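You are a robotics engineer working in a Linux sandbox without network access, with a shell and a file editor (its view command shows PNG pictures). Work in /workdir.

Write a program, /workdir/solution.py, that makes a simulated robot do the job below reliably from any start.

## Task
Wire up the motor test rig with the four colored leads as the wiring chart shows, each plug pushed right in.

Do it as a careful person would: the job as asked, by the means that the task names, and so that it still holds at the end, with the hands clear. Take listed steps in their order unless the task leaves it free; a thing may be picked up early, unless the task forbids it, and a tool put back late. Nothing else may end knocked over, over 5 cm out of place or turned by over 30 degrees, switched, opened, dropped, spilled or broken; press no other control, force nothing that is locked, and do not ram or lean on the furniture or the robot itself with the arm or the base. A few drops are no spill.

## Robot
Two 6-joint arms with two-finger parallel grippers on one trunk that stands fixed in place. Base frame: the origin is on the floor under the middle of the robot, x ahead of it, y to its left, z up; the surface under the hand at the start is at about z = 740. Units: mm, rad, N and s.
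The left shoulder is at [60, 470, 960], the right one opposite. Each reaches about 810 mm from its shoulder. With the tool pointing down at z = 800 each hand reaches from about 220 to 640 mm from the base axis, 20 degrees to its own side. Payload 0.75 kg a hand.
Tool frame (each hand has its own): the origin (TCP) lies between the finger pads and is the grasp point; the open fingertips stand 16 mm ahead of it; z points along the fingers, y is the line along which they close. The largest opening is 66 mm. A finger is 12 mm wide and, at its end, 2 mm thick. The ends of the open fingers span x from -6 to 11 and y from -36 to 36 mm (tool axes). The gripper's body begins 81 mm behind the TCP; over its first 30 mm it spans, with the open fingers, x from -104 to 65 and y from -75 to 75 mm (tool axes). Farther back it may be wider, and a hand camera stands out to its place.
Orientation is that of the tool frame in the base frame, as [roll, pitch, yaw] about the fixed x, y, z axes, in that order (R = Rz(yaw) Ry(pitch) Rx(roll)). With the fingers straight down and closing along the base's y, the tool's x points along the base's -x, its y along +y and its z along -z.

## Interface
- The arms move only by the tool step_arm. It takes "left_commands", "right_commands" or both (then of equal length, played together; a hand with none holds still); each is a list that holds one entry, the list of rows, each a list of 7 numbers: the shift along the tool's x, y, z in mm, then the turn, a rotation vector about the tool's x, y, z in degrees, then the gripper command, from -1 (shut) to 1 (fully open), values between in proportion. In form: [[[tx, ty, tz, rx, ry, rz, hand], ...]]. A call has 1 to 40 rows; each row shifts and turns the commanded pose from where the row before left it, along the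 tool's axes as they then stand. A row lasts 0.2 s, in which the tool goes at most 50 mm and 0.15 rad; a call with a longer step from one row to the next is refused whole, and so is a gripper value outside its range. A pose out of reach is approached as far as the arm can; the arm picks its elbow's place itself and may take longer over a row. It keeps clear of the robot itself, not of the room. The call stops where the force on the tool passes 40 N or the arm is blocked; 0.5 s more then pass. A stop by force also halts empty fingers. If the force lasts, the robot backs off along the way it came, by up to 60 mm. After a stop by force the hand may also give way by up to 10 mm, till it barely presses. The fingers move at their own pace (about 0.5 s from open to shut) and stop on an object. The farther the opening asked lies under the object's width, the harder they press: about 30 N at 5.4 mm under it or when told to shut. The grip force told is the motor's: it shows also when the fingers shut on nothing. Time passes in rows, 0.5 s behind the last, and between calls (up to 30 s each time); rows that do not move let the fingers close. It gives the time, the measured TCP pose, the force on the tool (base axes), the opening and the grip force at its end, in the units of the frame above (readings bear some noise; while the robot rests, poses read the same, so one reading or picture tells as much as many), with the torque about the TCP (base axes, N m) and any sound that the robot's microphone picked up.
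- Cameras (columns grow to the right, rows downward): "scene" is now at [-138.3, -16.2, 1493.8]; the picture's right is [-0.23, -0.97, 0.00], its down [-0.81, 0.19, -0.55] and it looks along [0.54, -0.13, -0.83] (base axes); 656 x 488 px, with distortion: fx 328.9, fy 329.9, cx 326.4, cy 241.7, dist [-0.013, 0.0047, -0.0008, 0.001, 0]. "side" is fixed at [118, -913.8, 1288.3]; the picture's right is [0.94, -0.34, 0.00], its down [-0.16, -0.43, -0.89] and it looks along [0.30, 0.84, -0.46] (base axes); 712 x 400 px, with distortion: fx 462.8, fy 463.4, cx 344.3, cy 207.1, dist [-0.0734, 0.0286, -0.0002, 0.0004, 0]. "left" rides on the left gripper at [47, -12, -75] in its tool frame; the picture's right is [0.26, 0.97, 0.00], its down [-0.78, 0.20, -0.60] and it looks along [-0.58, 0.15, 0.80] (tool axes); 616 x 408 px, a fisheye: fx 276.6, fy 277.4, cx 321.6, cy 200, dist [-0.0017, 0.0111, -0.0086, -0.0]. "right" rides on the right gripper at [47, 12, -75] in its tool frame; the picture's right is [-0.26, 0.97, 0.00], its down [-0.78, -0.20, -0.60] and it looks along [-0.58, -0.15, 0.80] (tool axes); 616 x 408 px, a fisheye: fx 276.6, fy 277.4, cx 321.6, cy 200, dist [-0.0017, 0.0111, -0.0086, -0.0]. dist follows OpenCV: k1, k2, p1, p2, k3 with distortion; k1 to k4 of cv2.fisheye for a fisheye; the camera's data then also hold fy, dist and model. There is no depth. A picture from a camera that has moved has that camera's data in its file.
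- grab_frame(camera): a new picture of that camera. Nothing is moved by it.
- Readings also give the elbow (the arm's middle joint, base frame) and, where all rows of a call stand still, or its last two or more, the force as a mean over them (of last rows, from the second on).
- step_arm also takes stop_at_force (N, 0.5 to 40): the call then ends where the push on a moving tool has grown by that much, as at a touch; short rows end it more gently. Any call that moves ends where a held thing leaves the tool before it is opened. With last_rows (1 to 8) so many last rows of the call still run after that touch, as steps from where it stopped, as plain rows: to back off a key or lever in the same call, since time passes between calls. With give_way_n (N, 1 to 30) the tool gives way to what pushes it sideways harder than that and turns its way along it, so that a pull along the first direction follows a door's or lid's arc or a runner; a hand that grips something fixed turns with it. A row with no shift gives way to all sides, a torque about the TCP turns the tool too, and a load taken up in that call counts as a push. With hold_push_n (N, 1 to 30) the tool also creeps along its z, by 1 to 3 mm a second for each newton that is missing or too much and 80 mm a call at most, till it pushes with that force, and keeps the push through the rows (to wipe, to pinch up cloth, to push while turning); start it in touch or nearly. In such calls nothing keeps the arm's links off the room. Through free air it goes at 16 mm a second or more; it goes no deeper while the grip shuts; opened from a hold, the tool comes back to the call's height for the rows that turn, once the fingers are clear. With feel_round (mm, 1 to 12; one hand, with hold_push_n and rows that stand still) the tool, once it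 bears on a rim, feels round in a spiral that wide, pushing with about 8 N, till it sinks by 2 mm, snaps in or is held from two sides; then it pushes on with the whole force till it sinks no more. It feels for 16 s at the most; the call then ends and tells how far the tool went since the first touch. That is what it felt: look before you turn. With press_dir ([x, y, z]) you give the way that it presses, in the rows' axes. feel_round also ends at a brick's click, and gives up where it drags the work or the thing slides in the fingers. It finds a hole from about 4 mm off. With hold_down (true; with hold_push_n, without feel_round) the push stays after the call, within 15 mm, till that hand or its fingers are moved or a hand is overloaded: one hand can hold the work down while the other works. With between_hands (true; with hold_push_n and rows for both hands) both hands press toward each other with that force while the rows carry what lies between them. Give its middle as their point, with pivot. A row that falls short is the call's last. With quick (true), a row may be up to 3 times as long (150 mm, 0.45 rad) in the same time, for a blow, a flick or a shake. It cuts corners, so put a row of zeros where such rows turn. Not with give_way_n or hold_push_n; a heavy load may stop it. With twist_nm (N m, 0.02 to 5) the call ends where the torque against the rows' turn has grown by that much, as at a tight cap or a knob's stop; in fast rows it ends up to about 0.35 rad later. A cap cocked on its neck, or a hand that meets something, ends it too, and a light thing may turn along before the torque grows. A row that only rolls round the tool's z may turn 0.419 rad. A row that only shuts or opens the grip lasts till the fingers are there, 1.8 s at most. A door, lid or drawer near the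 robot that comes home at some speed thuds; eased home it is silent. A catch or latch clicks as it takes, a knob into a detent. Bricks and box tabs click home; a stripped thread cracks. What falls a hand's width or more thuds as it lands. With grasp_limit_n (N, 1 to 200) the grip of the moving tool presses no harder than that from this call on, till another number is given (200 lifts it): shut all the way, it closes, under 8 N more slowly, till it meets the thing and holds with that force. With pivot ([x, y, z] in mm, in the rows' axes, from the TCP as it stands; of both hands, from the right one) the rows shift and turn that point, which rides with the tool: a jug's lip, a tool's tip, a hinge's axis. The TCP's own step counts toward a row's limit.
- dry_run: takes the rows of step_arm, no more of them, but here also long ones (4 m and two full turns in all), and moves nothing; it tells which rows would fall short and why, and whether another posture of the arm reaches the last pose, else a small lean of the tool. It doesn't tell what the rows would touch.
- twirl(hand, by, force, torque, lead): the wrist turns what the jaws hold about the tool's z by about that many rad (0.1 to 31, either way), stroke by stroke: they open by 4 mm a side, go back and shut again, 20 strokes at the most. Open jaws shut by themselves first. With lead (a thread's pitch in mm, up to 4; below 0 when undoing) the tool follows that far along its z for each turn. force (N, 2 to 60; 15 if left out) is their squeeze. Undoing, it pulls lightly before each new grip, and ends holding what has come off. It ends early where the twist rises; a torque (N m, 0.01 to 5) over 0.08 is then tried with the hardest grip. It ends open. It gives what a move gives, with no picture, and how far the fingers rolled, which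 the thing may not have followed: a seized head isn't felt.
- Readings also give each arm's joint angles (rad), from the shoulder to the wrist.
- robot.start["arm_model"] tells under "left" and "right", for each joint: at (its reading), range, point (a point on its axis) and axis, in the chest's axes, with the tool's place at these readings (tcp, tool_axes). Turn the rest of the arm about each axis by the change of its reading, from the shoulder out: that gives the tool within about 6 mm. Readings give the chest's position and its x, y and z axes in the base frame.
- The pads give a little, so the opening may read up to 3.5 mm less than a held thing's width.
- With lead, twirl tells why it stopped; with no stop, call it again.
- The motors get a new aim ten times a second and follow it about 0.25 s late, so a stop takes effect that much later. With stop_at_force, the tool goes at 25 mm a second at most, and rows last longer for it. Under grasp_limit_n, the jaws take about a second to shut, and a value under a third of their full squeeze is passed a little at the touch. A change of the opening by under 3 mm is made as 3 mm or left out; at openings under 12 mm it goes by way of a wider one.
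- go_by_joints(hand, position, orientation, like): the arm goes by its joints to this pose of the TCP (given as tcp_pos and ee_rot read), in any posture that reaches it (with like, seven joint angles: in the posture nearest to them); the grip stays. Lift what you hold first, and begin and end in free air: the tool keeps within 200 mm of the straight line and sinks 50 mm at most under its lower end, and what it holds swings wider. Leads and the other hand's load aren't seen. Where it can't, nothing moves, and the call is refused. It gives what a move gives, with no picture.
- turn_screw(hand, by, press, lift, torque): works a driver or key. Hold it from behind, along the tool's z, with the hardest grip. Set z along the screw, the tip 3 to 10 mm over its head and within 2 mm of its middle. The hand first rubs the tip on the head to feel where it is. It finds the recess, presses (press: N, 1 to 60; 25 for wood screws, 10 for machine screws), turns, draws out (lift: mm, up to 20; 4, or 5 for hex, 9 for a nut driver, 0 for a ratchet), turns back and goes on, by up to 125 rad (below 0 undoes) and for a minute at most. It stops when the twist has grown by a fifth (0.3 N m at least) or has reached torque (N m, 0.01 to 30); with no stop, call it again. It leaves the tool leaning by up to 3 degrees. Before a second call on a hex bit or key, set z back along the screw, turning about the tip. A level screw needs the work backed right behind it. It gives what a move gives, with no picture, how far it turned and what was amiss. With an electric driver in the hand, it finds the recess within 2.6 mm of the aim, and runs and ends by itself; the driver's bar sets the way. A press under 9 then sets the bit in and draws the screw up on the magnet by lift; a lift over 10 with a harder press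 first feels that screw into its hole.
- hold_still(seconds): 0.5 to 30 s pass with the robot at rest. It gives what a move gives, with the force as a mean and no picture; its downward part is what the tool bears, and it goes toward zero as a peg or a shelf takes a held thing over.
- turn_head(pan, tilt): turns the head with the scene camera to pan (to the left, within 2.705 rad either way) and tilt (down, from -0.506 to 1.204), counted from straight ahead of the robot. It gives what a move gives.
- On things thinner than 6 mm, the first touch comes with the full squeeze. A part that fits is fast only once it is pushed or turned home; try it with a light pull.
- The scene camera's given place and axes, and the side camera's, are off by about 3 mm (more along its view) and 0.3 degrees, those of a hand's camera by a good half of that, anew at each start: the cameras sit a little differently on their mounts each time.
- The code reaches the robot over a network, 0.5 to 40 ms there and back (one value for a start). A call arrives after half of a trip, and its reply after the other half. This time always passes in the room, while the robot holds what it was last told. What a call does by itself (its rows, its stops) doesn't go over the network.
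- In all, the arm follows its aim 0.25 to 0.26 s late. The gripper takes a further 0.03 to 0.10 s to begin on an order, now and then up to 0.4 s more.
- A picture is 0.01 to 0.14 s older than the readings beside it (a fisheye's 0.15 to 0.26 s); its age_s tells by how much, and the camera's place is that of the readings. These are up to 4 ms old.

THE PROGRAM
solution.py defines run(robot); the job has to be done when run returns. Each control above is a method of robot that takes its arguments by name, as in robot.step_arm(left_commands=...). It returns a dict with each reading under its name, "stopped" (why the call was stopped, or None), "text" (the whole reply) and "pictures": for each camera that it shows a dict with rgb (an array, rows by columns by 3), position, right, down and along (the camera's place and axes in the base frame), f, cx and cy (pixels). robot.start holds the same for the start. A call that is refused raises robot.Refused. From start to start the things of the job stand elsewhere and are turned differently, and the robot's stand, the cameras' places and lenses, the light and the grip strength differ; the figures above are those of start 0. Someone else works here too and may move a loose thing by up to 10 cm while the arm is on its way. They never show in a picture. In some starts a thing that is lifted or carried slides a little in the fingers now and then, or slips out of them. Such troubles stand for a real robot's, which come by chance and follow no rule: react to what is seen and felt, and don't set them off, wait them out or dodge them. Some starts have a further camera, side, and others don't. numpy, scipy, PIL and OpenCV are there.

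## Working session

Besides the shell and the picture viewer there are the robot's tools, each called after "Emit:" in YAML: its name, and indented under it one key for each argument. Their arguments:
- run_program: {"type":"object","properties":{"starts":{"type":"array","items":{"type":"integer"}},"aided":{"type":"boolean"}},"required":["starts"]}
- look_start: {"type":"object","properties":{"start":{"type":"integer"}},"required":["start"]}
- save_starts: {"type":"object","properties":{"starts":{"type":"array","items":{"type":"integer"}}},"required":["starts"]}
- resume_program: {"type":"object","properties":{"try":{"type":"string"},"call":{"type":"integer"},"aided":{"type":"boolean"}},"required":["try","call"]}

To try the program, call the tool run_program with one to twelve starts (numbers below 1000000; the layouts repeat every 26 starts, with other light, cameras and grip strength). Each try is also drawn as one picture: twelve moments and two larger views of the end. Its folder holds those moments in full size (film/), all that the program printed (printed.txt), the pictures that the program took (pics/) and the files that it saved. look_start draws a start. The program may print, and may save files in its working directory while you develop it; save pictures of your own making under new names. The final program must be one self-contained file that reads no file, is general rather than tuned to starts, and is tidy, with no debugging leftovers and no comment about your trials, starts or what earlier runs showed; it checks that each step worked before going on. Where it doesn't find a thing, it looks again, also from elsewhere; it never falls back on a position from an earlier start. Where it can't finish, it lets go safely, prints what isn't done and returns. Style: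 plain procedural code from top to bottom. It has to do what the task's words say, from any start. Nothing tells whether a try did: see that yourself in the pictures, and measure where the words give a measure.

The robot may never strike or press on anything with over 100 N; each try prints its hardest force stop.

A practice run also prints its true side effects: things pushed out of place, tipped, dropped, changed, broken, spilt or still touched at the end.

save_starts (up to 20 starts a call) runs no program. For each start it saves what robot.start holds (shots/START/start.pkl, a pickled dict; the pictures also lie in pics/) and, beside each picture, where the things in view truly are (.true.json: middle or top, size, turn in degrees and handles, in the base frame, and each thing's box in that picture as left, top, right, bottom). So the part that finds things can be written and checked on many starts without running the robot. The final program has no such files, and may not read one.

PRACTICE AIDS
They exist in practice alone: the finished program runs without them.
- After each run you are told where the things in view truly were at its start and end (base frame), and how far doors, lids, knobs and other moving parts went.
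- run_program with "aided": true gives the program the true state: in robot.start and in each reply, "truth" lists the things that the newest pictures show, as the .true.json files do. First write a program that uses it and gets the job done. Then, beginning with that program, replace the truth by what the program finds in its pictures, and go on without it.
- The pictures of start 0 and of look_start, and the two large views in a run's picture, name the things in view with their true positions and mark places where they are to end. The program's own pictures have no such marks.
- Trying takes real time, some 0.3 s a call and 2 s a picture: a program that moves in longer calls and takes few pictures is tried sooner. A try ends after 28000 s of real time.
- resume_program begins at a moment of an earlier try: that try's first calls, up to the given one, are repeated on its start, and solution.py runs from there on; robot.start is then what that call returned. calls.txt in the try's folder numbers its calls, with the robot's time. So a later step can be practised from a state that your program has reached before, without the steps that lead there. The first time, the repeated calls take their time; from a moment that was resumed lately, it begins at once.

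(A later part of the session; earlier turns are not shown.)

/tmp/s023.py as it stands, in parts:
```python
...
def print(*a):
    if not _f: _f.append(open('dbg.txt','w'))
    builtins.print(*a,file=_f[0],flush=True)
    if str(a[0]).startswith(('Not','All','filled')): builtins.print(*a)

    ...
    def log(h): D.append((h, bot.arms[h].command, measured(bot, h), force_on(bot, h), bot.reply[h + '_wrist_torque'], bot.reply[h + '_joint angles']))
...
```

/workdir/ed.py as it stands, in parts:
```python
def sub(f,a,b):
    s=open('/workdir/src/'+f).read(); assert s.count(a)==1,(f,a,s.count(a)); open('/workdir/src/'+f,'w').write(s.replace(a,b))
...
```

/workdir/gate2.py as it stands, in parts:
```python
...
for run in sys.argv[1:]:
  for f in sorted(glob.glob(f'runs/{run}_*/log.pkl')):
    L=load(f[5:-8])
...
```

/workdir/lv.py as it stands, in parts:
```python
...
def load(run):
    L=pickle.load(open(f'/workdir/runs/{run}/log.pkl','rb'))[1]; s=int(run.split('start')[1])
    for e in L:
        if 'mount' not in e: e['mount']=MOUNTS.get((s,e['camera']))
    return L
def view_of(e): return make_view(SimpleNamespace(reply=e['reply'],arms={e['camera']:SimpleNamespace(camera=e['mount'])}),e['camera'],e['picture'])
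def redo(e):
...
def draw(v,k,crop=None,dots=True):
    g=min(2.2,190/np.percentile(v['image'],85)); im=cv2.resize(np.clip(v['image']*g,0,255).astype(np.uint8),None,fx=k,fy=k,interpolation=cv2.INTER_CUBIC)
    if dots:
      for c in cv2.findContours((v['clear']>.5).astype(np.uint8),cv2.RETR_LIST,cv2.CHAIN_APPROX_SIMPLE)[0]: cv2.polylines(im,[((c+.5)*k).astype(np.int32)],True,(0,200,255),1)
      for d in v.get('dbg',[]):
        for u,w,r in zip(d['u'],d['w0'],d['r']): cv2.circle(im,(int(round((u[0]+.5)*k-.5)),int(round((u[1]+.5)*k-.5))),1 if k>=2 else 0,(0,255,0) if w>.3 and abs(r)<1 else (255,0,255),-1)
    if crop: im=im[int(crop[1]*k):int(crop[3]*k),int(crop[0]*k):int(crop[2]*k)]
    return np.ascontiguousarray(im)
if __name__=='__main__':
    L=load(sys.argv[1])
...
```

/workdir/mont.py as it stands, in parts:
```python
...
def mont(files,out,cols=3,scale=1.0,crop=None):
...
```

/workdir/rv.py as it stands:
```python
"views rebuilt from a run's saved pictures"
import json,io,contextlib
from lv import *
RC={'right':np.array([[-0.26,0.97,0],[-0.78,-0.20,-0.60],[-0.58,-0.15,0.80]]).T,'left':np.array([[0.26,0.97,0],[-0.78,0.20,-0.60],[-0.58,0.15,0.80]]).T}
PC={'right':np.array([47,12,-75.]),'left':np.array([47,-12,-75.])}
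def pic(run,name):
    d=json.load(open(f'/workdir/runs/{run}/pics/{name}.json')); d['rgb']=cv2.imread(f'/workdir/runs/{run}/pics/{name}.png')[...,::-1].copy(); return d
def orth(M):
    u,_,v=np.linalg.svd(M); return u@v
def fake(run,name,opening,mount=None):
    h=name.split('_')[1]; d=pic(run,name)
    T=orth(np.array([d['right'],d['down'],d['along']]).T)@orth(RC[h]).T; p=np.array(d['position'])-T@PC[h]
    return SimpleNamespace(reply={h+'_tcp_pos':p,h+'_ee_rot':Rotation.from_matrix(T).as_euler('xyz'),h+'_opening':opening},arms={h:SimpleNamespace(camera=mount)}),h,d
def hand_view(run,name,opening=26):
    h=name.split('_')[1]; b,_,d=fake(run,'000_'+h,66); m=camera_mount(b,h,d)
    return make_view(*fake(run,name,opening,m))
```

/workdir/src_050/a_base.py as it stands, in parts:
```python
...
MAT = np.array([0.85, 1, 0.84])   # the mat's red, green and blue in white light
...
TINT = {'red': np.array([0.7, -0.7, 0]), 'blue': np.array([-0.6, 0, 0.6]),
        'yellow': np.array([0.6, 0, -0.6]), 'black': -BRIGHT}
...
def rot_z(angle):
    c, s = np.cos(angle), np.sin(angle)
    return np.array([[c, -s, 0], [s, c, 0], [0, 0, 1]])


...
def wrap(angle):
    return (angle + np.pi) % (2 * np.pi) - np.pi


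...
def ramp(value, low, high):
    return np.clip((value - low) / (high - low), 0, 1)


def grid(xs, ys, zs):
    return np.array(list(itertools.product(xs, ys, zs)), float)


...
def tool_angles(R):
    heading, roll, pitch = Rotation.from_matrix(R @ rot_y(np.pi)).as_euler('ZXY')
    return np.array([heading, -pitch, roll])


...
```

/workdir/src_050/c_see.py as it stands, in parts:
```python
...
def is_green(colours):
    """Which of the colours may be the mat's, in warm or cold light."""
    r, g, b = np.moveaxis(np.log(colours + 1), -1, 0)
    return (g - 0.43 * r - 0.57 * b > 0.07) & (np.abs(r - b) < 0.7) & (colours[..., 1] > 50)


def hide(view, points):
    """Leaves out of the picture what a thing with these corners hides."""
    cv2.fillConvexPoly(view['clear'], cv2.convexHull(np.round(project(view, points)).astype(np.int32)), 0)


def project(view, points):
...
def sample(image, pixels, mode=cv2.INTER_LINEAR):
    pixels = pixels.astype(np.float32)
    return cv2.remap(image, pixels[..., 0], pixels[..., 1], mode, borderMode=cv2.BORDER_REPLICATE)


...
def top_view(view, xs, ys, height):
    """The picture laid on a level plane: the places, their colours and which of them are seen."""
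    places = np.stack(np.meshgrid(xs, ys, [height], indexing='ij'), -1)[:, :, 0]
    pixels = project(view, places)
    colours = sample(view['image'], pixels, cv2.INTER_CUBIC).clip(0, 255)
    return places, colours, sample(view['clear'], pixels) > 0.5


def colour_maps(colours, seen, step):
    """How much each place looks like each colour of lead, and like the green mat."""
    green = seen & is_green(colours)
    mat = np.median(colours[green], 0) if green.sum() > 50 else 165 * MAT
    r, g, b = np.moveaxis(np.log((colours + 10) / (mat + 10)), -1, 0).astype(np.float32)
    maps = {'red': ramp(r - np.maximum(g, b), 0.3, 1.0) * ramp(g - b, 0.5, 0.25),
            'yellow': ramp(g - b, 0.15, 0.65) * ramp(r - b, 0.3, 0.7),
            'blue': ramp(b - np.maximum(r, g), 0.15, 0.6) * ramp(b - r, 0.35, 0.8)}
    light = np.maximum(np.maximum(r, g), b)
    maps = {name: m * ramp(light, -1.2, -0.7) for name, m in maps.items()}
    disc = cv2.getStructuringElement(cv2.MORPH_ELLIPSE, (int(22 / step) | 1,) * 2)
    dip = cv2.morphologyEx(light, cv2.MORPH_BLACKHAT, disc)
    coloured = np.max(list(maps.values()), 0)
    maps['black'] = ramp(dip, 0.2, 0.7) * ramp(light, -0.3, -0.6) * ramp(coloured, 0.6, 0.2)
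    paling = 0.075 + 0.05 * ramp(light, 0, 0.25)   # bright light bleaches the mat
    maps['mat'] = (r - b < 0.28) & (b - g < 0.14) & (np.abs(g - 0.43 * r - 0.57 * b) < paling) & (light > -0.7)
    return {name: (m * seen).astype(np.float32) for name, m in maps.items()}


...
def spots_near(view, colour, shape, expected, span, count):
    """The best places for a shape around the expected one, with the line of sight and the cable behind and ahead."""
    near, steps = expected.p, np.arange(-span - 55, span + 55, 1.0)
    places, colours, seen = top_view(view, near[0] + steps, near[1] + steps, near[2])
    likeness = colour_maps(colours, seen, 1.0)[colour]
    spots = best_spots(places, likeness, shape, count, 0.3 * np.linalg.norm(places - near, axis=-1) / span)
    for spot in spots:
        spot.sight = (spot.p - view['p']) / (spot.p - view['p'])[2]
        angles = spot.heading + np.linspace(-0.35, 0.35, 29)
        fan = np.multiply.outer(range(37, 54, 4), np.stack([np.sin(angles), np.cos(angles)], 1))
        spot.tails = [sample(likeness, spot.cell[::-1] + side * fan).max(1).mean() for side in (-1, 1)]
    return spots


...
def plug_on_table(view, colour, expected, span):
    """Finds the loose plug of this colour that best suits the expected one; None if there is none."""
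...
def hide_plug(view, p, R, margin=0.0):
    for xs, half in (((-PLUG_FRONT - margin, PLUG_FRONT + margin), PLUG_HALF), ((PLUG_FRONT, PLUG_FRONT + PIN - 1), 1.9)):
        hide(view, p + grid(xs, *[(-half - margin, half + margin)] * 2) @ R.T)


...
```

View /workdir/v/a.png

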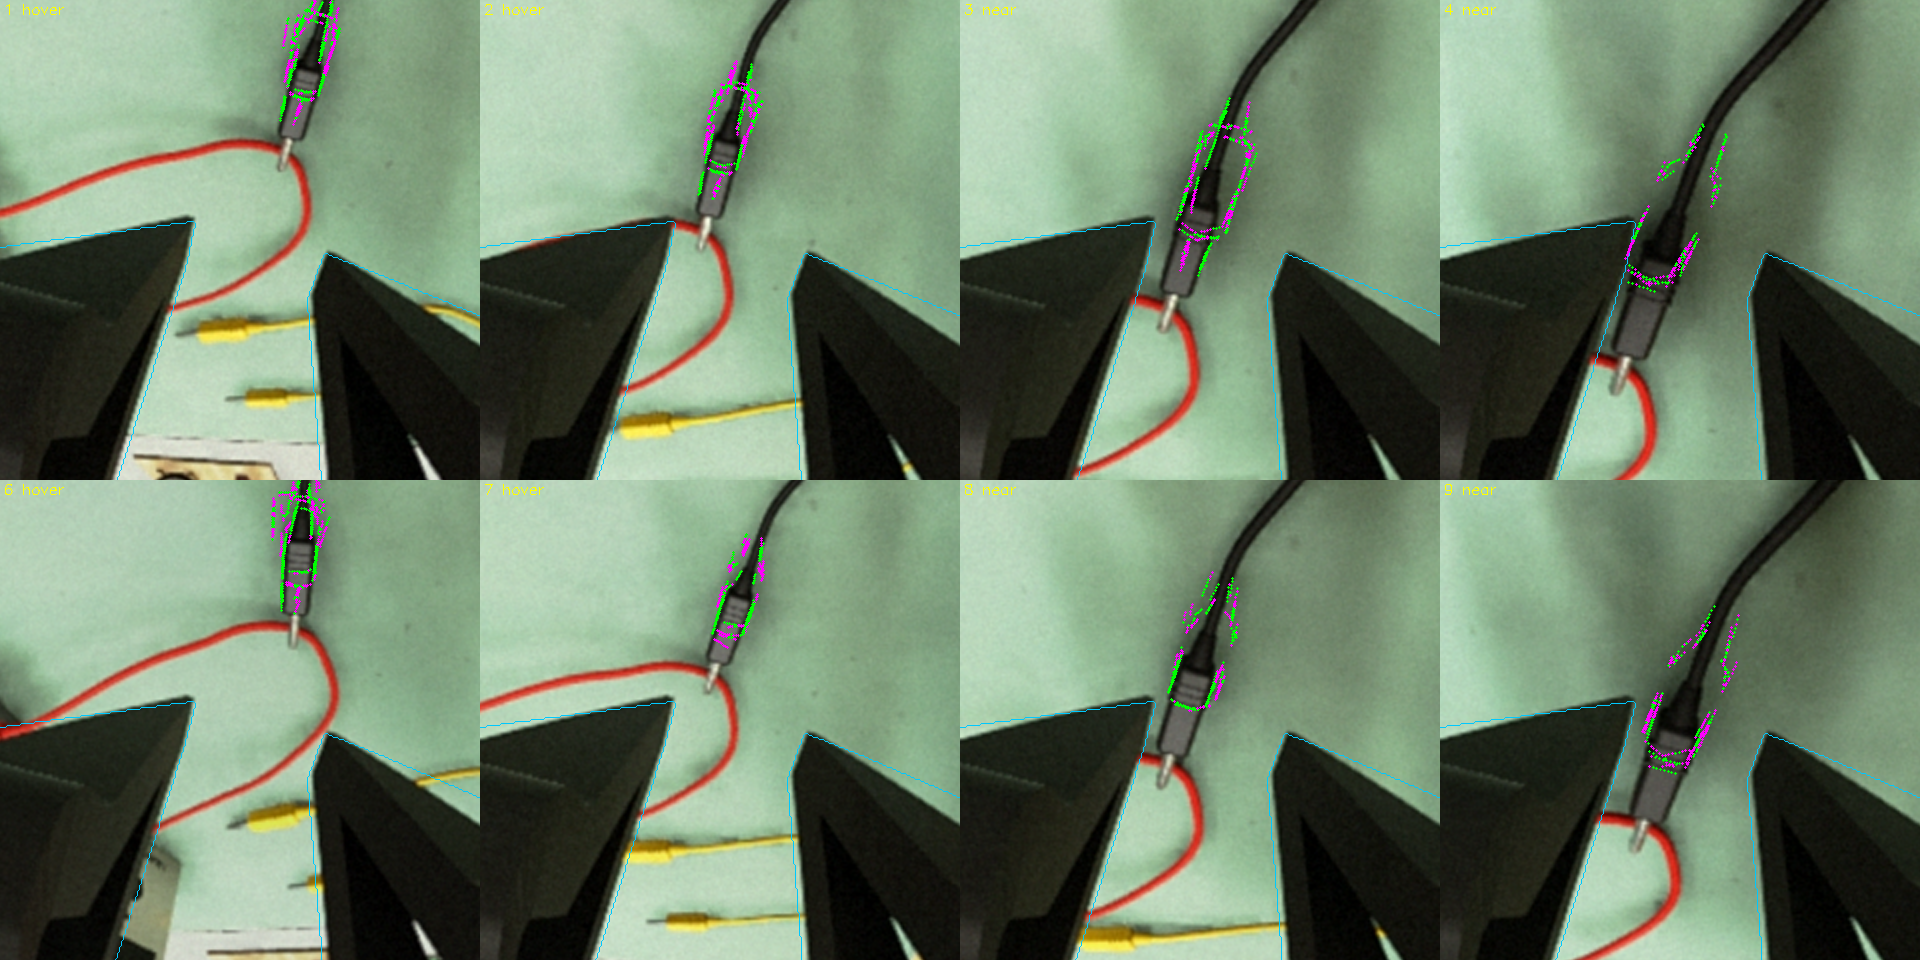

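```bash
cd /workdir; cat > blk.py <<'E'
"black plug fits with the old and the new colour map"
import lv,io,contextlib,time
from lv import *
old=colour_maps
src=open('/workdir/src/c_see.py').read(); import re
body=re.search(r'^def colour_maps\(.*?(?=^def )',src,re.S|re.M).group(0)
body=body.replace("maps['black'] = ramp(dip, 0.2, 0.7) * ramp(light, -0.3, -0.6) * ramp(coloured, 0.6, 0.2)",
 "greyness = 0.25 * ramp(g - 0.43 * r - 0.57 * b, -0.05, -0.15)\n    maps['black'] = ramp(dip + greyness * ramp(dip, 0.05, 0.2), 0.2, 0.7) * ramp(light - greyness, -0.3, -0.6) * ramp(coloured, 0.6, 0.2)")
ns=dict(lv.__dict__); exec(body,ns); new=ns['colour_maps']
if __name__=='__main__':
  R=[]
  for run in sys.argv[1:]:
    for f in sorted(glob.glob(f'runs/{run}_*/log.pkl')):
      L=load(f[5:-8])
      for i,e in enumerate(L):
        if e['tag'][0] in('hover','near') and e['tag'][1]=='black':
            o=[]
            for fn in (old,new):
                lv.colour_maps=fn
                with contextlib.redirect_stdout(io.StringIO()): o.append(redo(e)[1])
            a,b=o; R.append((f[5:-8],i,e['tag'][0],a and a.share,b and b.share,a and b and np.linalg.norm((a.p-b.p)[:2])))
            if not(a and b) and (a or b) or a and (R[-1][-1]>3 or abs(a.share-b.share)>.12 or abs(wrap(a.heading-b.heading))>.2): print(R[-1][:3],[x and (np.round(x.p).tolist(),round(np.degrees(x.heading)),round(x.share,2)) for x in o],flush=True)
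  print(len(R),np.percentile([r[3] for r in R if r[3]],[2,5,10,25,50]),np.percentile([r[4] for r in R if r[4]],[2,5,10,25,50]))
E
(timeout 560 python blk.py 052 050 > /tmp/b1.txt 2>&1 &) ; timeout 560 python blk.py 048 047 > /tmp/b2.txt 2>&1; sleep 3; cat /tmp/b1.txt /tmp/b2.txt | grep -v '^0[0-9][0-9]_start' | cut -c1-200
```

```text
('052_start311', 3, 'near') [([294.0, 22.0, 748.0], 79, np.float64(0.54)), ([297.0, 24.0, 749.0], 73, np.float64(0.73))]
('050_start239', 42, 'hover') [([324.0, -169.0, 747.0], 30, np.float64(0.71)), ([322.0, -171.0, 750.0], 34, np.float64(0.73))]
('050_start239', 57, 'near') [([282.0, 39.0, 746.0], -95, np.float64(0.73)), ([283.0, 40.0, 747.0], -96, np.float64(0.93))]
136 [0.5 0.7 0.7 0.9 1. ] [0.6 0.7 0.7 0.9 1. ]
('048_start208', 65, 'near') [([312.0, 85.0, 746.0], 81, np.float64(0.56)), ([312.0, 81.0, 747.0], 83, np.float64(0.95))]
('048_start208', 117, 'hover') [([560.0, 481.0, 747.0], 3, np.float64(0.6)), ([561.0, 470.0, 744.0], -99, np.float64(0.41))]
('048_start208', 118, 'hover') [([541.0, 476.0, 746.0], -173, np.float64(0.56)), ([563.0, 476.0, 745.0], -176, np.float64(0.44))]
('048_start208', 119, 'hover') [([535.0, 471.0, 744.0], -149, np.float64(0.44)), None]
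('048_start208', 122, 'hover') [([560.0, 480.0, 748.0], 1, np.float64(0.54)), ([561.0, 469.0, 744.0], -97, np.float64(0.5))]
('048_start208', 124, 'hover') [([548.0, 466.0, 744.0], -6, np.float64(0.54)), ([534.0, 471.0, 747.0], -154, np.float64(0.44))]
('048_start208', 132, 'hover') [None, ([540.0, 464.0, 745.0], 167, np.float64(0.56))]
('048_start208', 133, 'hover') [([551.0, 467.0, 741.0], 0, np.float64(0.41)), ([537.0, 470.0, 750.0], 20, np.float64(0.42))]
('048_start208', 134, 'hover') [([549.0, 466.0, 746.0], 3, np.float64(0.42)), ([537.0, 472.0, 746.0], -154, np.float64(0.4))]
('048_start208', 137, 'hover') [([566.0, 472.0, 745.0], 83, np.float64(0.52)), ([552.0, 456.0, 742.0], 13, np.float64(0.47))]
('048_start208', 155, 'hover') [([540.0, 473.0, 743.0], 7, np.float64(0.46)), ([542.0, 475.0, 746.0], -174, np.float64(0.48))]
('048_start208', 156, 'near') [([536.0, 473.0, 740.0], 76, np.float64(0.43)), None]
('048_start208', 158, 'hover') [([555.0, 478.0, 745.0], 0, np.float64(0.48)), ([553.0, 459.0, 747.0], 13, np.float64(0.44))]
('048_start208', 161, 'hover') [([545.0, 475.0, 750.0], -101, np.float64(0.65)), ([542.0, 469.0, 754.0], -101, np.float64(0.68))]
('048_start208', 175, 'hover') [([562.0, 472.0, 746.0], 81, np.float64(0.49)), ([518.0, 471.0, 743.0], -159, np.float64(0.64))]
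('048_start208', 176, 'hover') [([543.0, 472.0, 745.0], 8, np.float64(0.42)), ([543.0, 475.0, 745.0], -173, np.float64(0.54))]
('048_start208', 180, 'hover') [([561.0, 481.0, 747.0], 4, np.float64(0.59)), ([553.0, 458.0, 745.0], 12, np.float64(0.42))]
('048_start208', 183, 'hover') [None, ([544.0, 474.0, 746.0], -171, np.float64(0.59))]
('048_start209', 65, 'near') [([402.0, -367.0, 745.0], -11, np.float64(0.53)), ([402.0, -363.0, 742.0], -4, np.float64(0.84))]
('048_start209', 68, 'near') [([266.0, 47.0, 741.0], -91, np.float64(0.73)), ([265.0, 50.0, 744.0], -91, np.float64(0.75))]
('048_start212', 79, 'near') [([273.0, -49.0, 738.0], -115, np.float64(0.73)), ([276.0, -46.0, 733.0], -114, np.float64(0.76))]
('048_start220', 135, 'hover') [([301.0, -56.0, 742.0], -125, np.float64(0.53)), ([292.0, -69.0, 758.0], -116, np.float64(1.0))]
('048_start220', 136, 'near') [([293.0, -67.0, 741.0], -116, np.float64(0.71)), ([295.0, -61.0, 740.0], -109, np.float64(0.69))]
('048_start220', 137, 'near') [([294.0, -67.0, 745.0], -114, np.float64(0.72)), ([289.0, -79.0, 741.0], -108, np.float64(0.58))]
('048_start226', 112, 'near') [([431.0, -151.0, 739.0], 2, np.float64(0.71)), ([414.0, -151.0, 745.0], 3, np.float64(0.73))]
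('048_start232', 74, 'near') [([342.0, 285.0, 748.0], -115, np.float64(0.89)), ([340.0, 280.0, 749.0], -113, np.float64(0.76))]
('048_start233', 46, 'near') [([300.0, 42.0, 748.0], 74, np.float64(0.95)), ([300.0, 41.0, 753.0], 75, np.float64(0.67))]
('047_start106', 80, 'near') [([266.0, 17.0, 752.0], -101, np.float64(0.78)), ([265.0, 13.0, 751.0], -102, np.float64(0.95))]
('047_start116', 121, 'near') [([312.0, -118.0, 743.0], -113, np.float64(0.67)), ([311.0, -120.0, 743.0], -114, np.float64(0.51))]
('047_start118', 61, 'near') [([496.0, -324.0, 743.0], 17, np.float64(0.54)), ([498.0, -323.0, 744.0], 13, np.float64(0.78))]
('047_start122', 110, 'hover') [([341.0, -30.0, 750.0], -77, np.float64(0.75)), ([342.0, -33.0, 743.0], -78, np.float64(0.82))]
('047_start131', 68, 'near') [([415.0, -76.0, 748.0], -26, np.float64(0.77)), ([409.0, -72.0, 747.0], -29, np.float64(0.93))]
('047_start131', 97, 'hover') [([309.0, -60.0, 743.0], 169, np.float64(0.58)), ([319.0, -62.0, 762.0], 3, np.float64(0.98))]
('047_start131', 98, 'hover') [([318.0, -60.0, 744.0], -178, np.float64(0.8)), ([318.0, -59.0, 739.0], 2, np.float64(0.89))]
('047_start131', 99, 'hover') [([313.0, -64.0, 749.0], -165, np.float64(0.61)), ([325.0, -62.0, 757.0], 3, np.float64(0.82))]
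('047_start64', 118, 'near') [([304.0, 77.0, 742.0], 87, np.float64(0.92)), ([304.0, 76.0, 743.0], 84, np.float64(0.67))]
('047_start64', 142, 'near') [([323.0, -105.0, 746.0], -69, np.float64(0.56)), ([325.0, -103.0, 747.0], -78, np.float64(0.91))]
320 [0.4 0.5 0.6 0.8 0.9] [0.4 0.5 0.6 0.8 0.9]
```

```bash
cd /workdir; cat > blk2.py <<'E'
from blk import *
ims=[]
for a in sys.argv[1:]:
    run,i=a.split(':'); e=load(run)[int(i)]; v=view_of(e); near=e['tag'][2].p; steps=np.arange(-75,75,1.)
    places,col,seen=top_view(v,near[0]+steps,near[1]+steps,near[2])
    green=seen&is_green(col); mat=np.median(col[green],0); r,g,b=np.moveaxis(np.log((col+10)/(mat+10)),-1,0)
    t=[np.clip(col*190/mat[1],0,255)]+[np.dstack([m*255]*3) for m in (old(col,seen,1.)['black'],new(col,seen,1.)['black'],ramp(g-.43*r-.57*b,0.05,-.25),ramp(np.maximum(np.maximum(r,g),b),0,-1))]
    print(mat)
    ims+=[cv2.resize(x.astype(np.uint8),None,fx=2,fy=2,interpolation=0) for x in t]
mont(ims,'v/a.png',5)
E
python blk2.py 052_start311:2 052_start311:4 052_start311:9 048_start220:137 048_start226:112 | tail -5
```

```text
[135.4 169.3 134.4]
[125.7 154.8 124.7]
[126.9 155.6 125.6]
[105.3 121.  100.2]
[84.1 97.2 82. ]
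```

View /workdir/v/a.png

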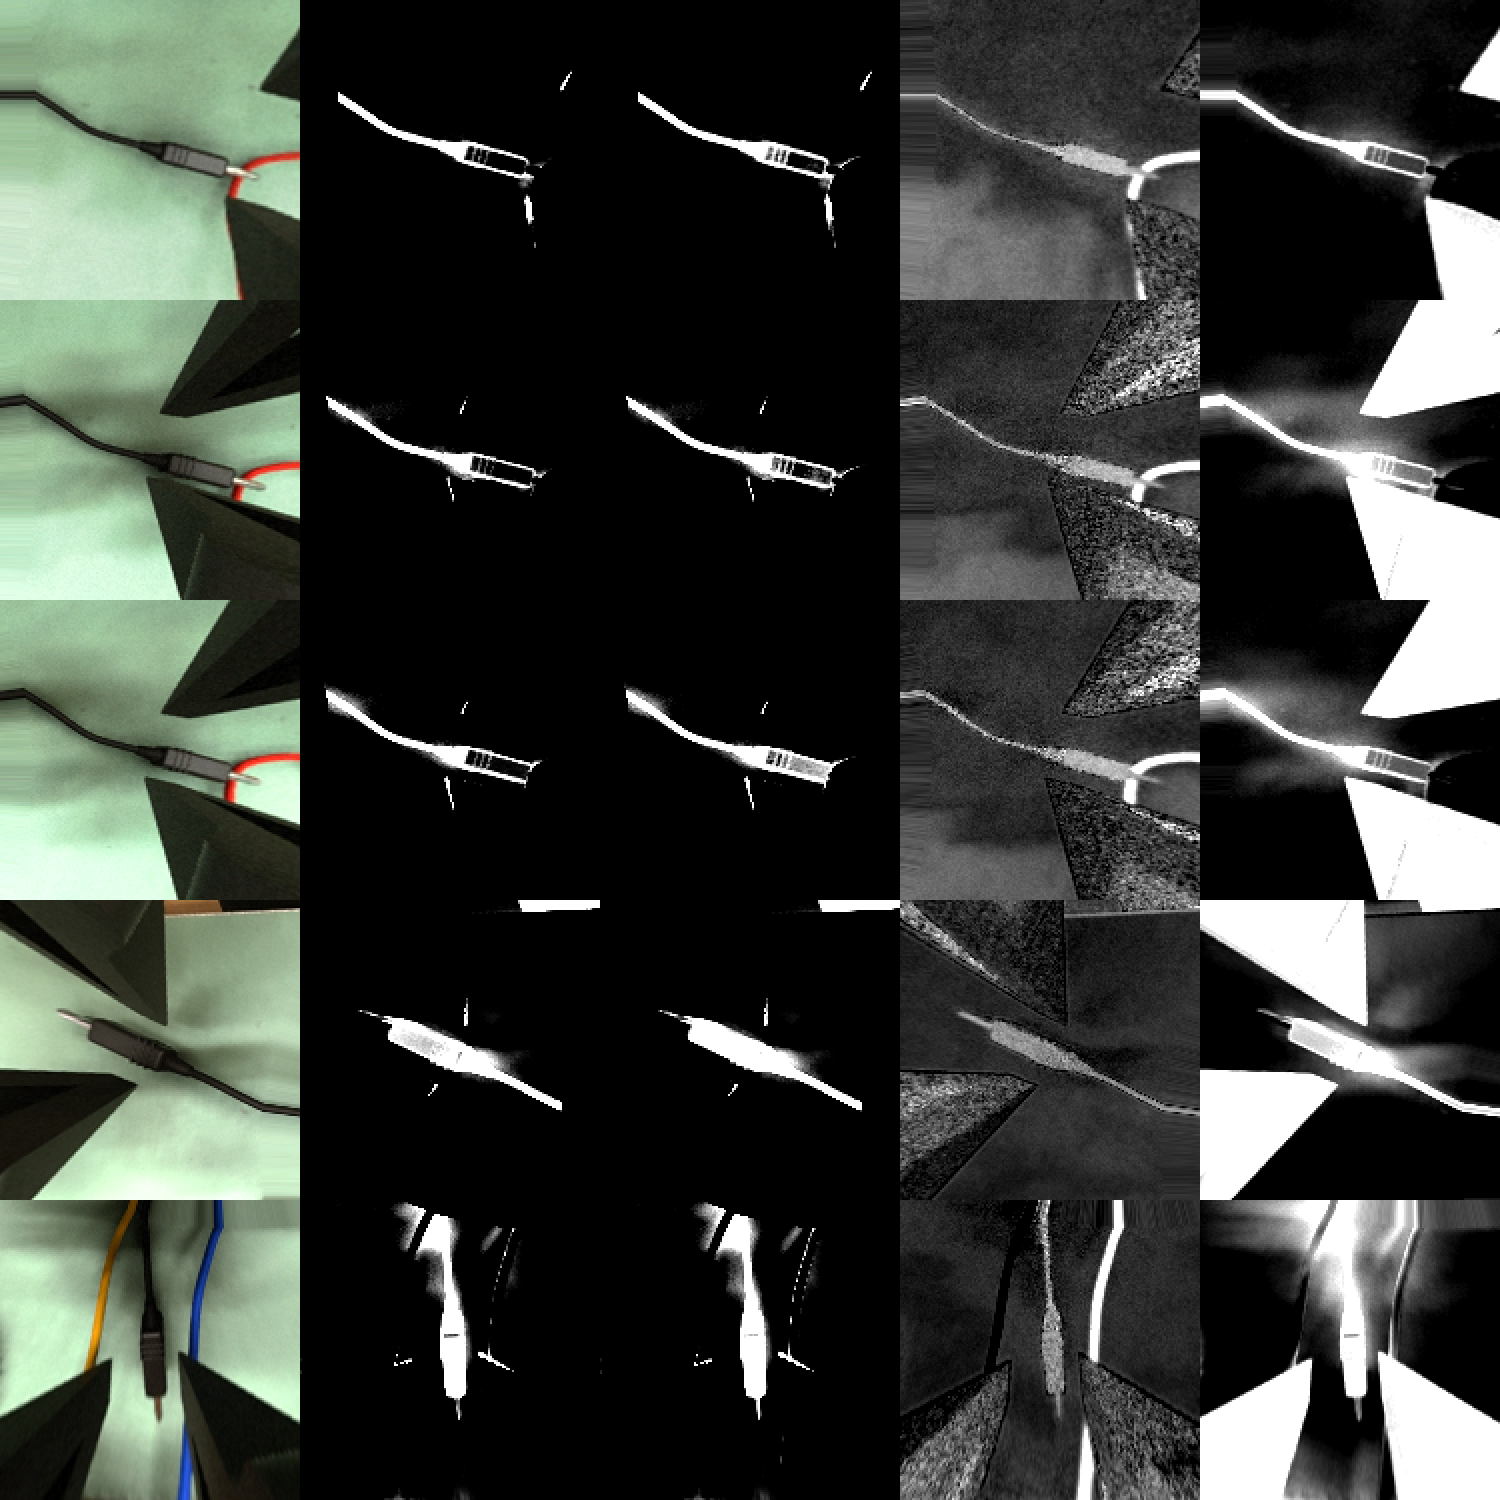

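```bash
cd /workdir; cat > blk3.py <<'E'
import lv,io,contextlib,time,os
from lv import *
old=colour_maps
def variant(k):
    def f(colours,seen,step):
        maps=old(colours,seen,step)
        if k==0: return maps
        green = seen & is_green(colours)
        mat = np.median(colours[green], 0) if green.sum() > 50 else 165 * MAT
        r, g, b = np.moveaxis(np.log((colours + 10) / (mat + 10)), -1, 0).astype(np.float32)
        light = np.maximum(np.maximum(r, g), b); coloured=np.max([maps[c] for c in('red','yellow','blue')],0)
        disc = cv2.getStructuringElement(cv2.MORPH_ELLIPSE, (int(22 / step) | 1,) * 2)
        grey=ramp(cv2.GaussianBlur(g-.43*r-.57*b,(0,0),.7),-.03,-.09)*ramp(light,0,-.2)*ramp(cv2.dilate(coloured,np.ones((3,3))),.6,.2)*seen
        grey=cv2.morphologyEx(grey.astype(np.float32),cv2.MORPH_TOPHAT,disc)
        d=maps['black']
        maps['black']={1:grey,2:np.maximum(grey,.5*d),3:np.maximum(grey,d),4:np.maximum(grey,.7*d)}[k].astype(np.float32)
        return maps
    return f
if __name__=='__main__':
  if not os.path.exists('black.pkl'):
    V=[]
    for run in ('052','050','048','047'):
      for f in sorted(glob.glob(f'runs/{run}_*/log.pkl')):
        V+=[(f[5:-8],i,e) for i,e in enumerate(load(f[5:-8])) if e['tag'][0] in('hover','near') and e['tag'][1]=='black']
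    pickle.dump(V,open('black.pkl','wb')); sys.exit()
  V=pickle.load(open('black.pkl','rb'))
  for k in map(int,sys.argv[1:]):
    lv.colour_maps=variant(k); O=[]
    for run,i,e in V:
        with contextlib.redirect_stdout(io.StringIO()): O.append(redo(e)[1])
    pickle.dump([(v[0],v[1],v[2]['tag'][0],o) for v,o in zip(V,O)],open(f'blk_{k}.pkl','wb'))
E
rm -f black.pkl; python blk3.py >/dev/null; export OMP_NUM_THREADS=1 OPENBLAS_NUM_THREADS=1; (timeout 520 python blk3.py 0 1 >/dev/null &) ; time timeout 520 python blk3.py 2 3 >/dev/null; ls -la blk_*.pkl
```

```text
-rw-r--r-- 1 agent agent 107040 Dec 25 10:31 blk_0.pkl
-rw-r--r-- 1 agent agent 102874 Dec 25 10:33 blk_1.pkl
-rw-r--r-- 1 agent agent 105424 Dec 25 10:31 blk_2.pkl
-rw-r--r-- 1 agent agent 107514 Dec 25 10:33 blk_3.pkl
real	4m23.406s
user	4m12.896s
sys	0m5.287s
```

```bash
cd /workdir; cat > /tmp/cmpb.py <<'E'
import pickle,numpy as np,sys
ks=sys.argv[1:]
D=[pickle.load(open(f'/workdir/blk_{k}.pkl','rb')) for k in ks]
keep=[j for j,d in enumerate(D[0]) if not(d[0]=='048_start208' and d[1]>110)]
for k,d in zip(ks,D):
    s=np.array([d[j][3].share if d[j][3] else 0 for j in keep]); print(k,'none',(s==0).sum(),'<.6',(s<.6).sum(),'<.75',(s<.75).sum(),'mean %.3f'%s.mean(),'false found',sum(x[3] is not None for j,x in enumerate(d) if j not in keep))
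for j in keep:
    o=[d[j][3] for d in D]
    if all(x is None for x in o): continue
    if any(x is None for x in o) or max(np.linalg.norm((x.p-o[0].p)[:2]) for x in o)>6 or max(abs((x.heading-o[0].heading+np.pi)%(2*np.pi)-np.pi) for x in o)>.3:
        print(D[0][j][0],D[0][j][1],D[0][j][2],' | '.join('%d,%d h%d %.2f'%(*x.p[:2],np.degrees(x.heading),x.share) if x else 'None' for x in o))
E
cd /tmp && python cmpb.py 0 1 2 3
```

```text
0 none 0 <.6 19 <.75 57 mean 0.906 false found 32
1 none 17 <.6 33 <.75 69 mean 0.864 false found 29
2 none 5 <.6 16 <.75 46 mean 0.902 false found 29
3 none 0 <.6 14 <.75 51 mean 0.911 false found 34
052_start311 1 hover 295,19 h76 0.71 | 300,39 h74 1.00 | 300,39 h74 1.00 | 300,39 h74 1.00
052_start311 2 hover 295,21 h76 0.71 | 299,40 h74 0.98 | 299,40 h74 0.98 | 299,40 h74 0.98
052_start311 3 near 294,21 h79 0.54 | 302,42 h75 1.00 | 296,24 h69 0.64 | 296,23 h72 0.73
052_start311 4 near 299,21 h69 0.51 | 300,27 h77 0.65 | 300,27 h77 0.67 | 300,27 h77 0.67
052_start311 6 hover 296,23 h71 0.75 | 301,37 h72 1.00 | 301,37 h72 1.00 | 301,37 h72 1.00
052_start311 7 hover 297,27 h75 0.65 | 300,39 h73 1.00 | 300,39 h73 1.00 | 300,39 h73 1.00
050_start239 55 hover 284,39 h-96 1.00 | 286,54 h-98 0.72 | 286,54 h-98 0.72 | 284,39 h-96 1.00
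050_start244 65 near 446,-204 h-5 0.93 | 437,-203 h-7 0.78 | 437,-203 h-7 0.78 | 446,-204 h-5 0.93
050_start245 73 hover 293,52 h52 1.00 | 288,45 h53 0.96 | 288,45 h53 0.96 | 293,52 h52 1.00
050_start245 74 near 300,57 h53 1.00 | 295,52 h46 0.57 | 295,52 h46 0.57 | 300,57 h53 1.00
050_start245 75 near 305,61 h56 0.71 | 298,51 h52 0.63 | 303,57 h54 0.92 | 305,61 h56 0.71
050_start245 82 hover 277,45 h-88 1.00 | 278,48 h85 0.50 | 278,44 h-87 0.86 | 277,45 h-88 1.00
050_start250 37 hover 400,-75 h20 0.89 | None | None | 400,-75 h20 0.89
050_start250 38 near 400,-74 h20 0.93 | None | 400,-74 h20 0.93 | 400,-74 h20 0.93
050_start250 39 near 401,-74 h19 0.90 | None | 401,-74 h19 0.90 | 401,-74 h19 0.90
050_start254 63 hover 307,28 h14 1.00 | None | 307,28 h14 1.00 | 307,28 h14 1.00
050_start254 72 hover 297,26 h-81 1.00 | 299,18 h-80 0.78 | 297,26 h-81 1.00 | 297,27 h-81 1.00
048_start208 74 near 298,-115 h-110 0.53 | 302,-108 h-112 0.92 | 302,-108 h-112 0.92 | 304,-106 h-112 0.90
048_start208 86 near 507,-71 h20 0.55 | 511,-73 h0 0.53 | 519,-67 h14 0.61 | 507,-71 h21 0.52
048_start208 97 near 468,-73 h7 0.74 | 475,-72 h10 0.76 | 475,-72 h10 0.76 | 468,-73 h7 0.74
048_start208 98 near 474,-73 h8 0.84 | 480,-72 h11 0.75 | 474,-73 h8 0.84 | 474,-73 h8 0.84
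048_start212 69 near 305,72 h69 0.98 | 308,78 h71 0.55 | 305,72 h69 0.98 | 305,72 h69 0.98
048_start212 79 near 273,-48 h-115 0.73 | 273,-49 h-117 0.96 | 273,-49 h-117 0.96 | 277,-41 h-116 0.70
048_start214 71 hover 455,-321 h2 1.00 | None | 455,-321 h2 1.00 | 455,-321 h2 1.00
048_start214 88 hover 320,-14 h-92 1.00 | None | 320,-14 h-92 1.00 | 320,-14 h-92 1.00
048_start220 135 hover 300,-56 h-124 0.53 | 288,-76 h-115 0.84 | 288,-76 h-115 0.84 | 288,-76 h-115 0.84
048_start220 136 near 293,-66 h-115 0.71 | 296,-61 h-117 0.63 | 292,-67 h-115 0.71 | 294,-61 h-109 0.69
048_start220 139 hover 303,49 h32 0.87 | 293,44 h31 0.78 | 293,44 h31 0.78 | 303,49 h32 0.89
048_start223 37 hover 361,-256 h26 1.00 | 369,-252 h25 0.58 | 369,-252 h26 0.60 | 361,-256 h26 1.00
048_start223 52 near 285,66 h-122 0.76 | 281,59 h-124 0.66 | 285,66 h-122 0.76 | 285,66 h-122 0.76
048_start226 112 near 431,-151 h1 0.71 | 413,-151 h4 0.93 | 413,-151 h4 0.93 | 414,-151 h2 0.73
048_start227 109 hover 314,166 h-128 1.00 | 322,177 h-129 0.75 | 314,166 h-128 1.00 | 314,166 h-128 1.00
048_start231 54 hover 302,105 h-130 0.96 | 311,117 h-129 0.80 | 302,105 h-130 0.96 | 302,105 h-130 0.96
048_start232 58 hover 340,186 h-109 0.85 | 349,208 h-109 0.90 | 349,208 h-109 0.90 | 340,186 h-109 0.85
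048_start232 63 hover 341,188 h-109 0.91 | 349,208 h-109 0.93 | 349,208 h-109 0.93 | 343,192 h-109 0.89
048_start232 64 hover 358,193 h-109 1.00 | 357,188 h-107 0.69 | 358,193 h-109 1.00 | 360,199 h-103 0.57
048_start232 72 hover 341,280 h-115 1.00 | 342,281 h-115 1.00 | 340,273 h-114 0.82 | 341,280 h-115 1.00
048_start232 74 near 342,284 h-114 0.89 | 342,284 h-114 0.89 | 342,284 h-114 0.89 | 339,279 h-112 0.71
048_start233 54 hover 294,109 h-74 1.00 | 298,98 h-74 0.80 | 298,98 h-74 0.82 | 294,109 h-74 1.00
047_start106 65 hover 383,-293 h42 1.00 | 381,-294 h-137 0.82 | 382,-293 h-137 0.80 | 383,-293 h42 1.00
047_start114 66 near 445,-204 h-5 0.93 | 438,-203 h-9 0.64 | 445,-204 h-5 0.93 | 445,-204 h-5 0.93
047_start116 121 near 311,-117 h-112 0.67 | 312,-111 h-104 0.75 | 311,-114 h-103 0.80 | 311,-117 h-112 0.67
047_start116 122 near 309,-121 h-110 0.45 | 312,-111 h-102 0.87 | 310,-118 h-110 0.48 | 310,-118 h-109 0.42
047_start122 88 hover 424,-245 h4 1.00 | None | 424,-245 h4 1.00 | 424,-245 h4 1.00
047_start122 89 hover 419,-241 h5 1.00 | None | 419,-241 h5 1.00 | 419,-241 h5 1.00
047_start122 106 hover 342,-32 h-77 0.76 | None | 342,-33 h-77 0.76 | 342,-32 h-77 0.76
047_start122 110 hover 341,-30 h-77 0.75 | None | 342,-33 h-77 0.82 | 342,-33 h-77 0.82
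047_start131 68 near 415,-75 h-26 0.77 | 408,-72 h-28 0.93 | 408,-72 h-28 0.93 | 408,-72 h-28 0.93
047_start131 96 hover 324,-61 h0 0.92 | 317,-61 h179 0.64 | 317,-61 h179 0.62 | 324,-61 h0 0.92
047_start131 97 hover 308,-60 h168 0.58 | 320,-62 h-166 0.59 | 320,-62 h-166 0.61 | 315,-63 h-165 0.59
047_start131 98 hover 317,-60 h-177 0.80 | 319,-61 h-178 0.72 | 310,-59 h-1 0.80 | 317,-59 h1 0.89
047_start131 99 hover 312,-64 h-164 0.61 | 323,-62 h177 0.59 | 323,-62 h177 0.59 | 312,-64 h-164 0.61
047_start131 101 hover 319,-61 h179 0.77 | 321,-61 h179 0.82 | 314,-61 h-2 0.69 | 326,-61 h0 0.83
047_start131 105 hover 414,-95 h-167 0.92 | 425,-93 h-171 0.57 | 413,-95 h-167 0.92 | 414,-95 h-167 0.92
047_start131 134 near 287,-7 h-143 0.53 | 281,-13 h-139 0.48 | 281,-13 h-139 0.48 | 287,-7 h-143 0.53
047_start138 74 near 257,52 h-112 0.73 | 260,57 h-117 0.86 | 260,57 h-117 0.86 | 257,52 h-112 0.73
047_start159 60 hover 379,-220 h-32 1.00 | None | 379,-220 h-32 1.00 | 379,-220 h-32 1.00
047_start159 64 hover 308,27 h-1 1.00 | None | 308,27 h-1 1.00 | 308,27 h-1 1.00
047_start64 125 hover 400,-264 h-73 0.71 | None | None | 400,-264 h-73 0.71
047_start64 126 near 404,-267 h-73 0.67 | None | None | 404,-267 h-73 0.67
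047_start64 129 hover 400,-266 h-72 0.85 | None | None | 400,-266 h-72 0.85
047_start64 130 near 403,-263 h-75 0.65 | None | None | 403,-263 h-75 0.65
047_start64 141 hover 322,-110 h-73 0.93 | None | 318,-90 h-86 0.52 | 322,-110 h-73 0.93
047_start64 143 near 327,-105 h-70 0.69 | 323,-96 h-76 0.87 | 323,-96 h-76 0.85 | 328,-108 h-69 0.68
```

```bash
cd /workdir; python - <<'E'
from ed import *
sub('c_see.py',"""    paling = 0.075""","""    # A black plug's top may shine, but unlike a shadow it isn't green.
    greenness = g - 0.43 * r - 0.57 * b
    grey = ramp(cv2.GaussianBlur(greenness, (0, 0), 0.7), -0.03, -0.09) * ramp(light, 0, -0.2) * seen
    grey *= ramp(cv2.dilate(coloured, np.ones((3, 3))), 0.6, 0.2)
    maps['grey'] = cv2.morphologyEx(grey.astype(np.float32), cv2.MORPH_TOPHAT, disc)
    paling = 0.075""")
sub('c_see.py',"(np.abs(g - 0.43 * r - 0.57 * b) < paling)","(np.abs(greenness) < paling)")
sub('c_see.py',"""    likeness = colour_maps(colours, seen, 1.0)[colour]
""","""    maps = colour_maps(colours, seen, 1.0)
    likeness = np.maximum(maps[colour], maps['grey'] * (colour == 'black'))
""")
E
grep -n "likeness" src/d_job.py
cat > gate3.py <<'E'
from rv import *
def gate(looks, colours, tilt, wide):
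    along, aside, height = grid(range(-16, 5), np.arange(-16, 16, 0.5), range(-2, 40, 3)).T
    space = np.stack([along * (1 + height / 60) - np.tan(tilt) * height, aside, height], 1)
    cables = {(c,w):True for c in colours for w in wide}
    for k,(view, plug) in enumerate(looks):
        R = rot_z(plug.heading)
        maps = colour_maps(view['image'], cv2.erode(view['clear'], np.ones((7, 7))) > 0, 0.5)
        maps['black'] *= view['image'].max(-1) < 0.23 * np.median(view['image'][..., 1][maps['mat'] > 0])
        hide_plug(view, plug.p, R, 1.2)
        hide(view, plug.p + grid((-34, -15), (-5.5, 5.5), (-5.5, 5.5)) @ R.T)
        pixels = project(view, plug.p + space @ R.T)
        for colour in colours:
            cable = (maps[colour] * view['clear'] > 0.8).astype(np.uint8)
            cable = cv2.morphologyEx(cable, cv2.MORPH_OPEN, np.ones((4, 4)))
            for w in wide:
                hit=sample(cable, pixels.reshape(-1, 14, 2)).ravel() > 0
                if k and w: hit|=(sample(cv2.dilate(cable,np.ones((1,2*w+1))), pixels.reshape(-1, 14, 2)).ravel() > 0)&(height>20)
                cables[colour,w] &= hit
    return [sum(len(np.unique(pixels[cables[c,w]] // 3, axis=0)) for c in colours) for w in wide]
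if __name__=='__main__':
    T=pickle.load(open('takes.pkl','rb')); part=int(sys.argv[1]); O=[]
    for run,i,colour,es,plugs,nxt,dt in T[part::2]:
        looks=[(view_of(e),p) for e,p in zip(es,plugs)]
        h,t,_=tool_angles(looks[1][0]['tool'][1]); back=abs(wrap(h-plugs[1].heading))>1.5
        O.append((run,i,colour,nxt,round(dt),gate(looks,[k for k in TINT if not(back and k==colour)],-t if back else t,(0,6,12,20))))
    pickle.dump(O,open(f'gate3_{part}.pkl','wb'))
E
export OMP_NUM_THREADS=1 OPENBLAS_NUM_THREADS=1; (python gate3.py 0 >/dev/null &); python gate3.py 1 > /dev/null; sleep 8; python - <<'E'
from gate3 import *
run='051_start311'; looks=[]
exp=SimpleNamespace(p=np.array([418,-203,745.5]),heading=-0.45)
with contextlib.redirect_stdout(io.StringIO()):
  for n in ('412_right','415_right','418_right'):
    v=hand_view(run,n); exp=plug_on_table(v,'black',exp,50 if n[:3]=='412' else 20); looks.append((v,exp))
print('311:',gate(looks[1:],list(TINT),.55,(0,6,12,20)))
O=sum((pickle.load(open(f'gate3_{k}.pkl','rb')) for k in (0,1)),[])
print(len(O),[sum(o[5][k]>12 for o in O) for k in range(4)])
for o in sorted(O):
    if o[5][0]<=12 and o[5][3]>8: print(o)
E
```

```text
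46:    return SimpleNamespace(places=places, likeness=maps, cables=cables, lane=lane, eye=view['p'],
59:    spots = best_spots(rig.map.places, rig.map.likeness[colour], PLUG_SHAPE, len(free_sockets(rig, colour)), penalty)
311: [5, 30, 54, 84]
461 [74, 76, 80, 82]
('047_start131', 33, 'blue', 'box', 16, [2, 7, 15, 29])
('047_start64', 91, 'yellow', 'survey', 28, [7, 16, 17, 17])
('048_start209', 33, 'blue', 'box', 15, [2, 10, 21, 33])
('048_start209', 68, 'black', 'box', 18, [12, 18, 19, 19])
('048_start232', 95, 'yellow', 'box', 32, [9, 9, 9, 9])
('048_start233', 46, 'black', 'box', 23, [1, 11, 11, 11])
('050_start239', 43, 'black', 'survey', 32, [0, 11, 16, 17])
('050_start239', 69, 'yellow', 'box', 24, [0, 0, 0, 14])
('050_start245', 74, 'black', 'box', 19, [0, 0, 0, 14])
('050_start251', 46, 'black', 'box', 15, [0, 9, 15, 16])
```

```bash
cd /workdir; python - <<'E' | tail -1
from rv import *
T=pickle.load(open('takes.pkl','rb')); ims=[]
want=[('047_start131',33),('048_start209',33),('050_start239',43),('050_start251',46),('048_start209',68),('048_start233',46)]
for run,i,colour,es,plugs,nxt,dt in T:
    if (run,i) in want:
        for e in es:
            im=draw(view_of(e),1,(170,20,470,290),False); cv2.putText(im,f'{run} {i} {colour}',(3,14),0,.5,(255,255,0),1); ims.append(im)
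mont(ims,'v/a.png',6)
E
```

```text
(no output)
```

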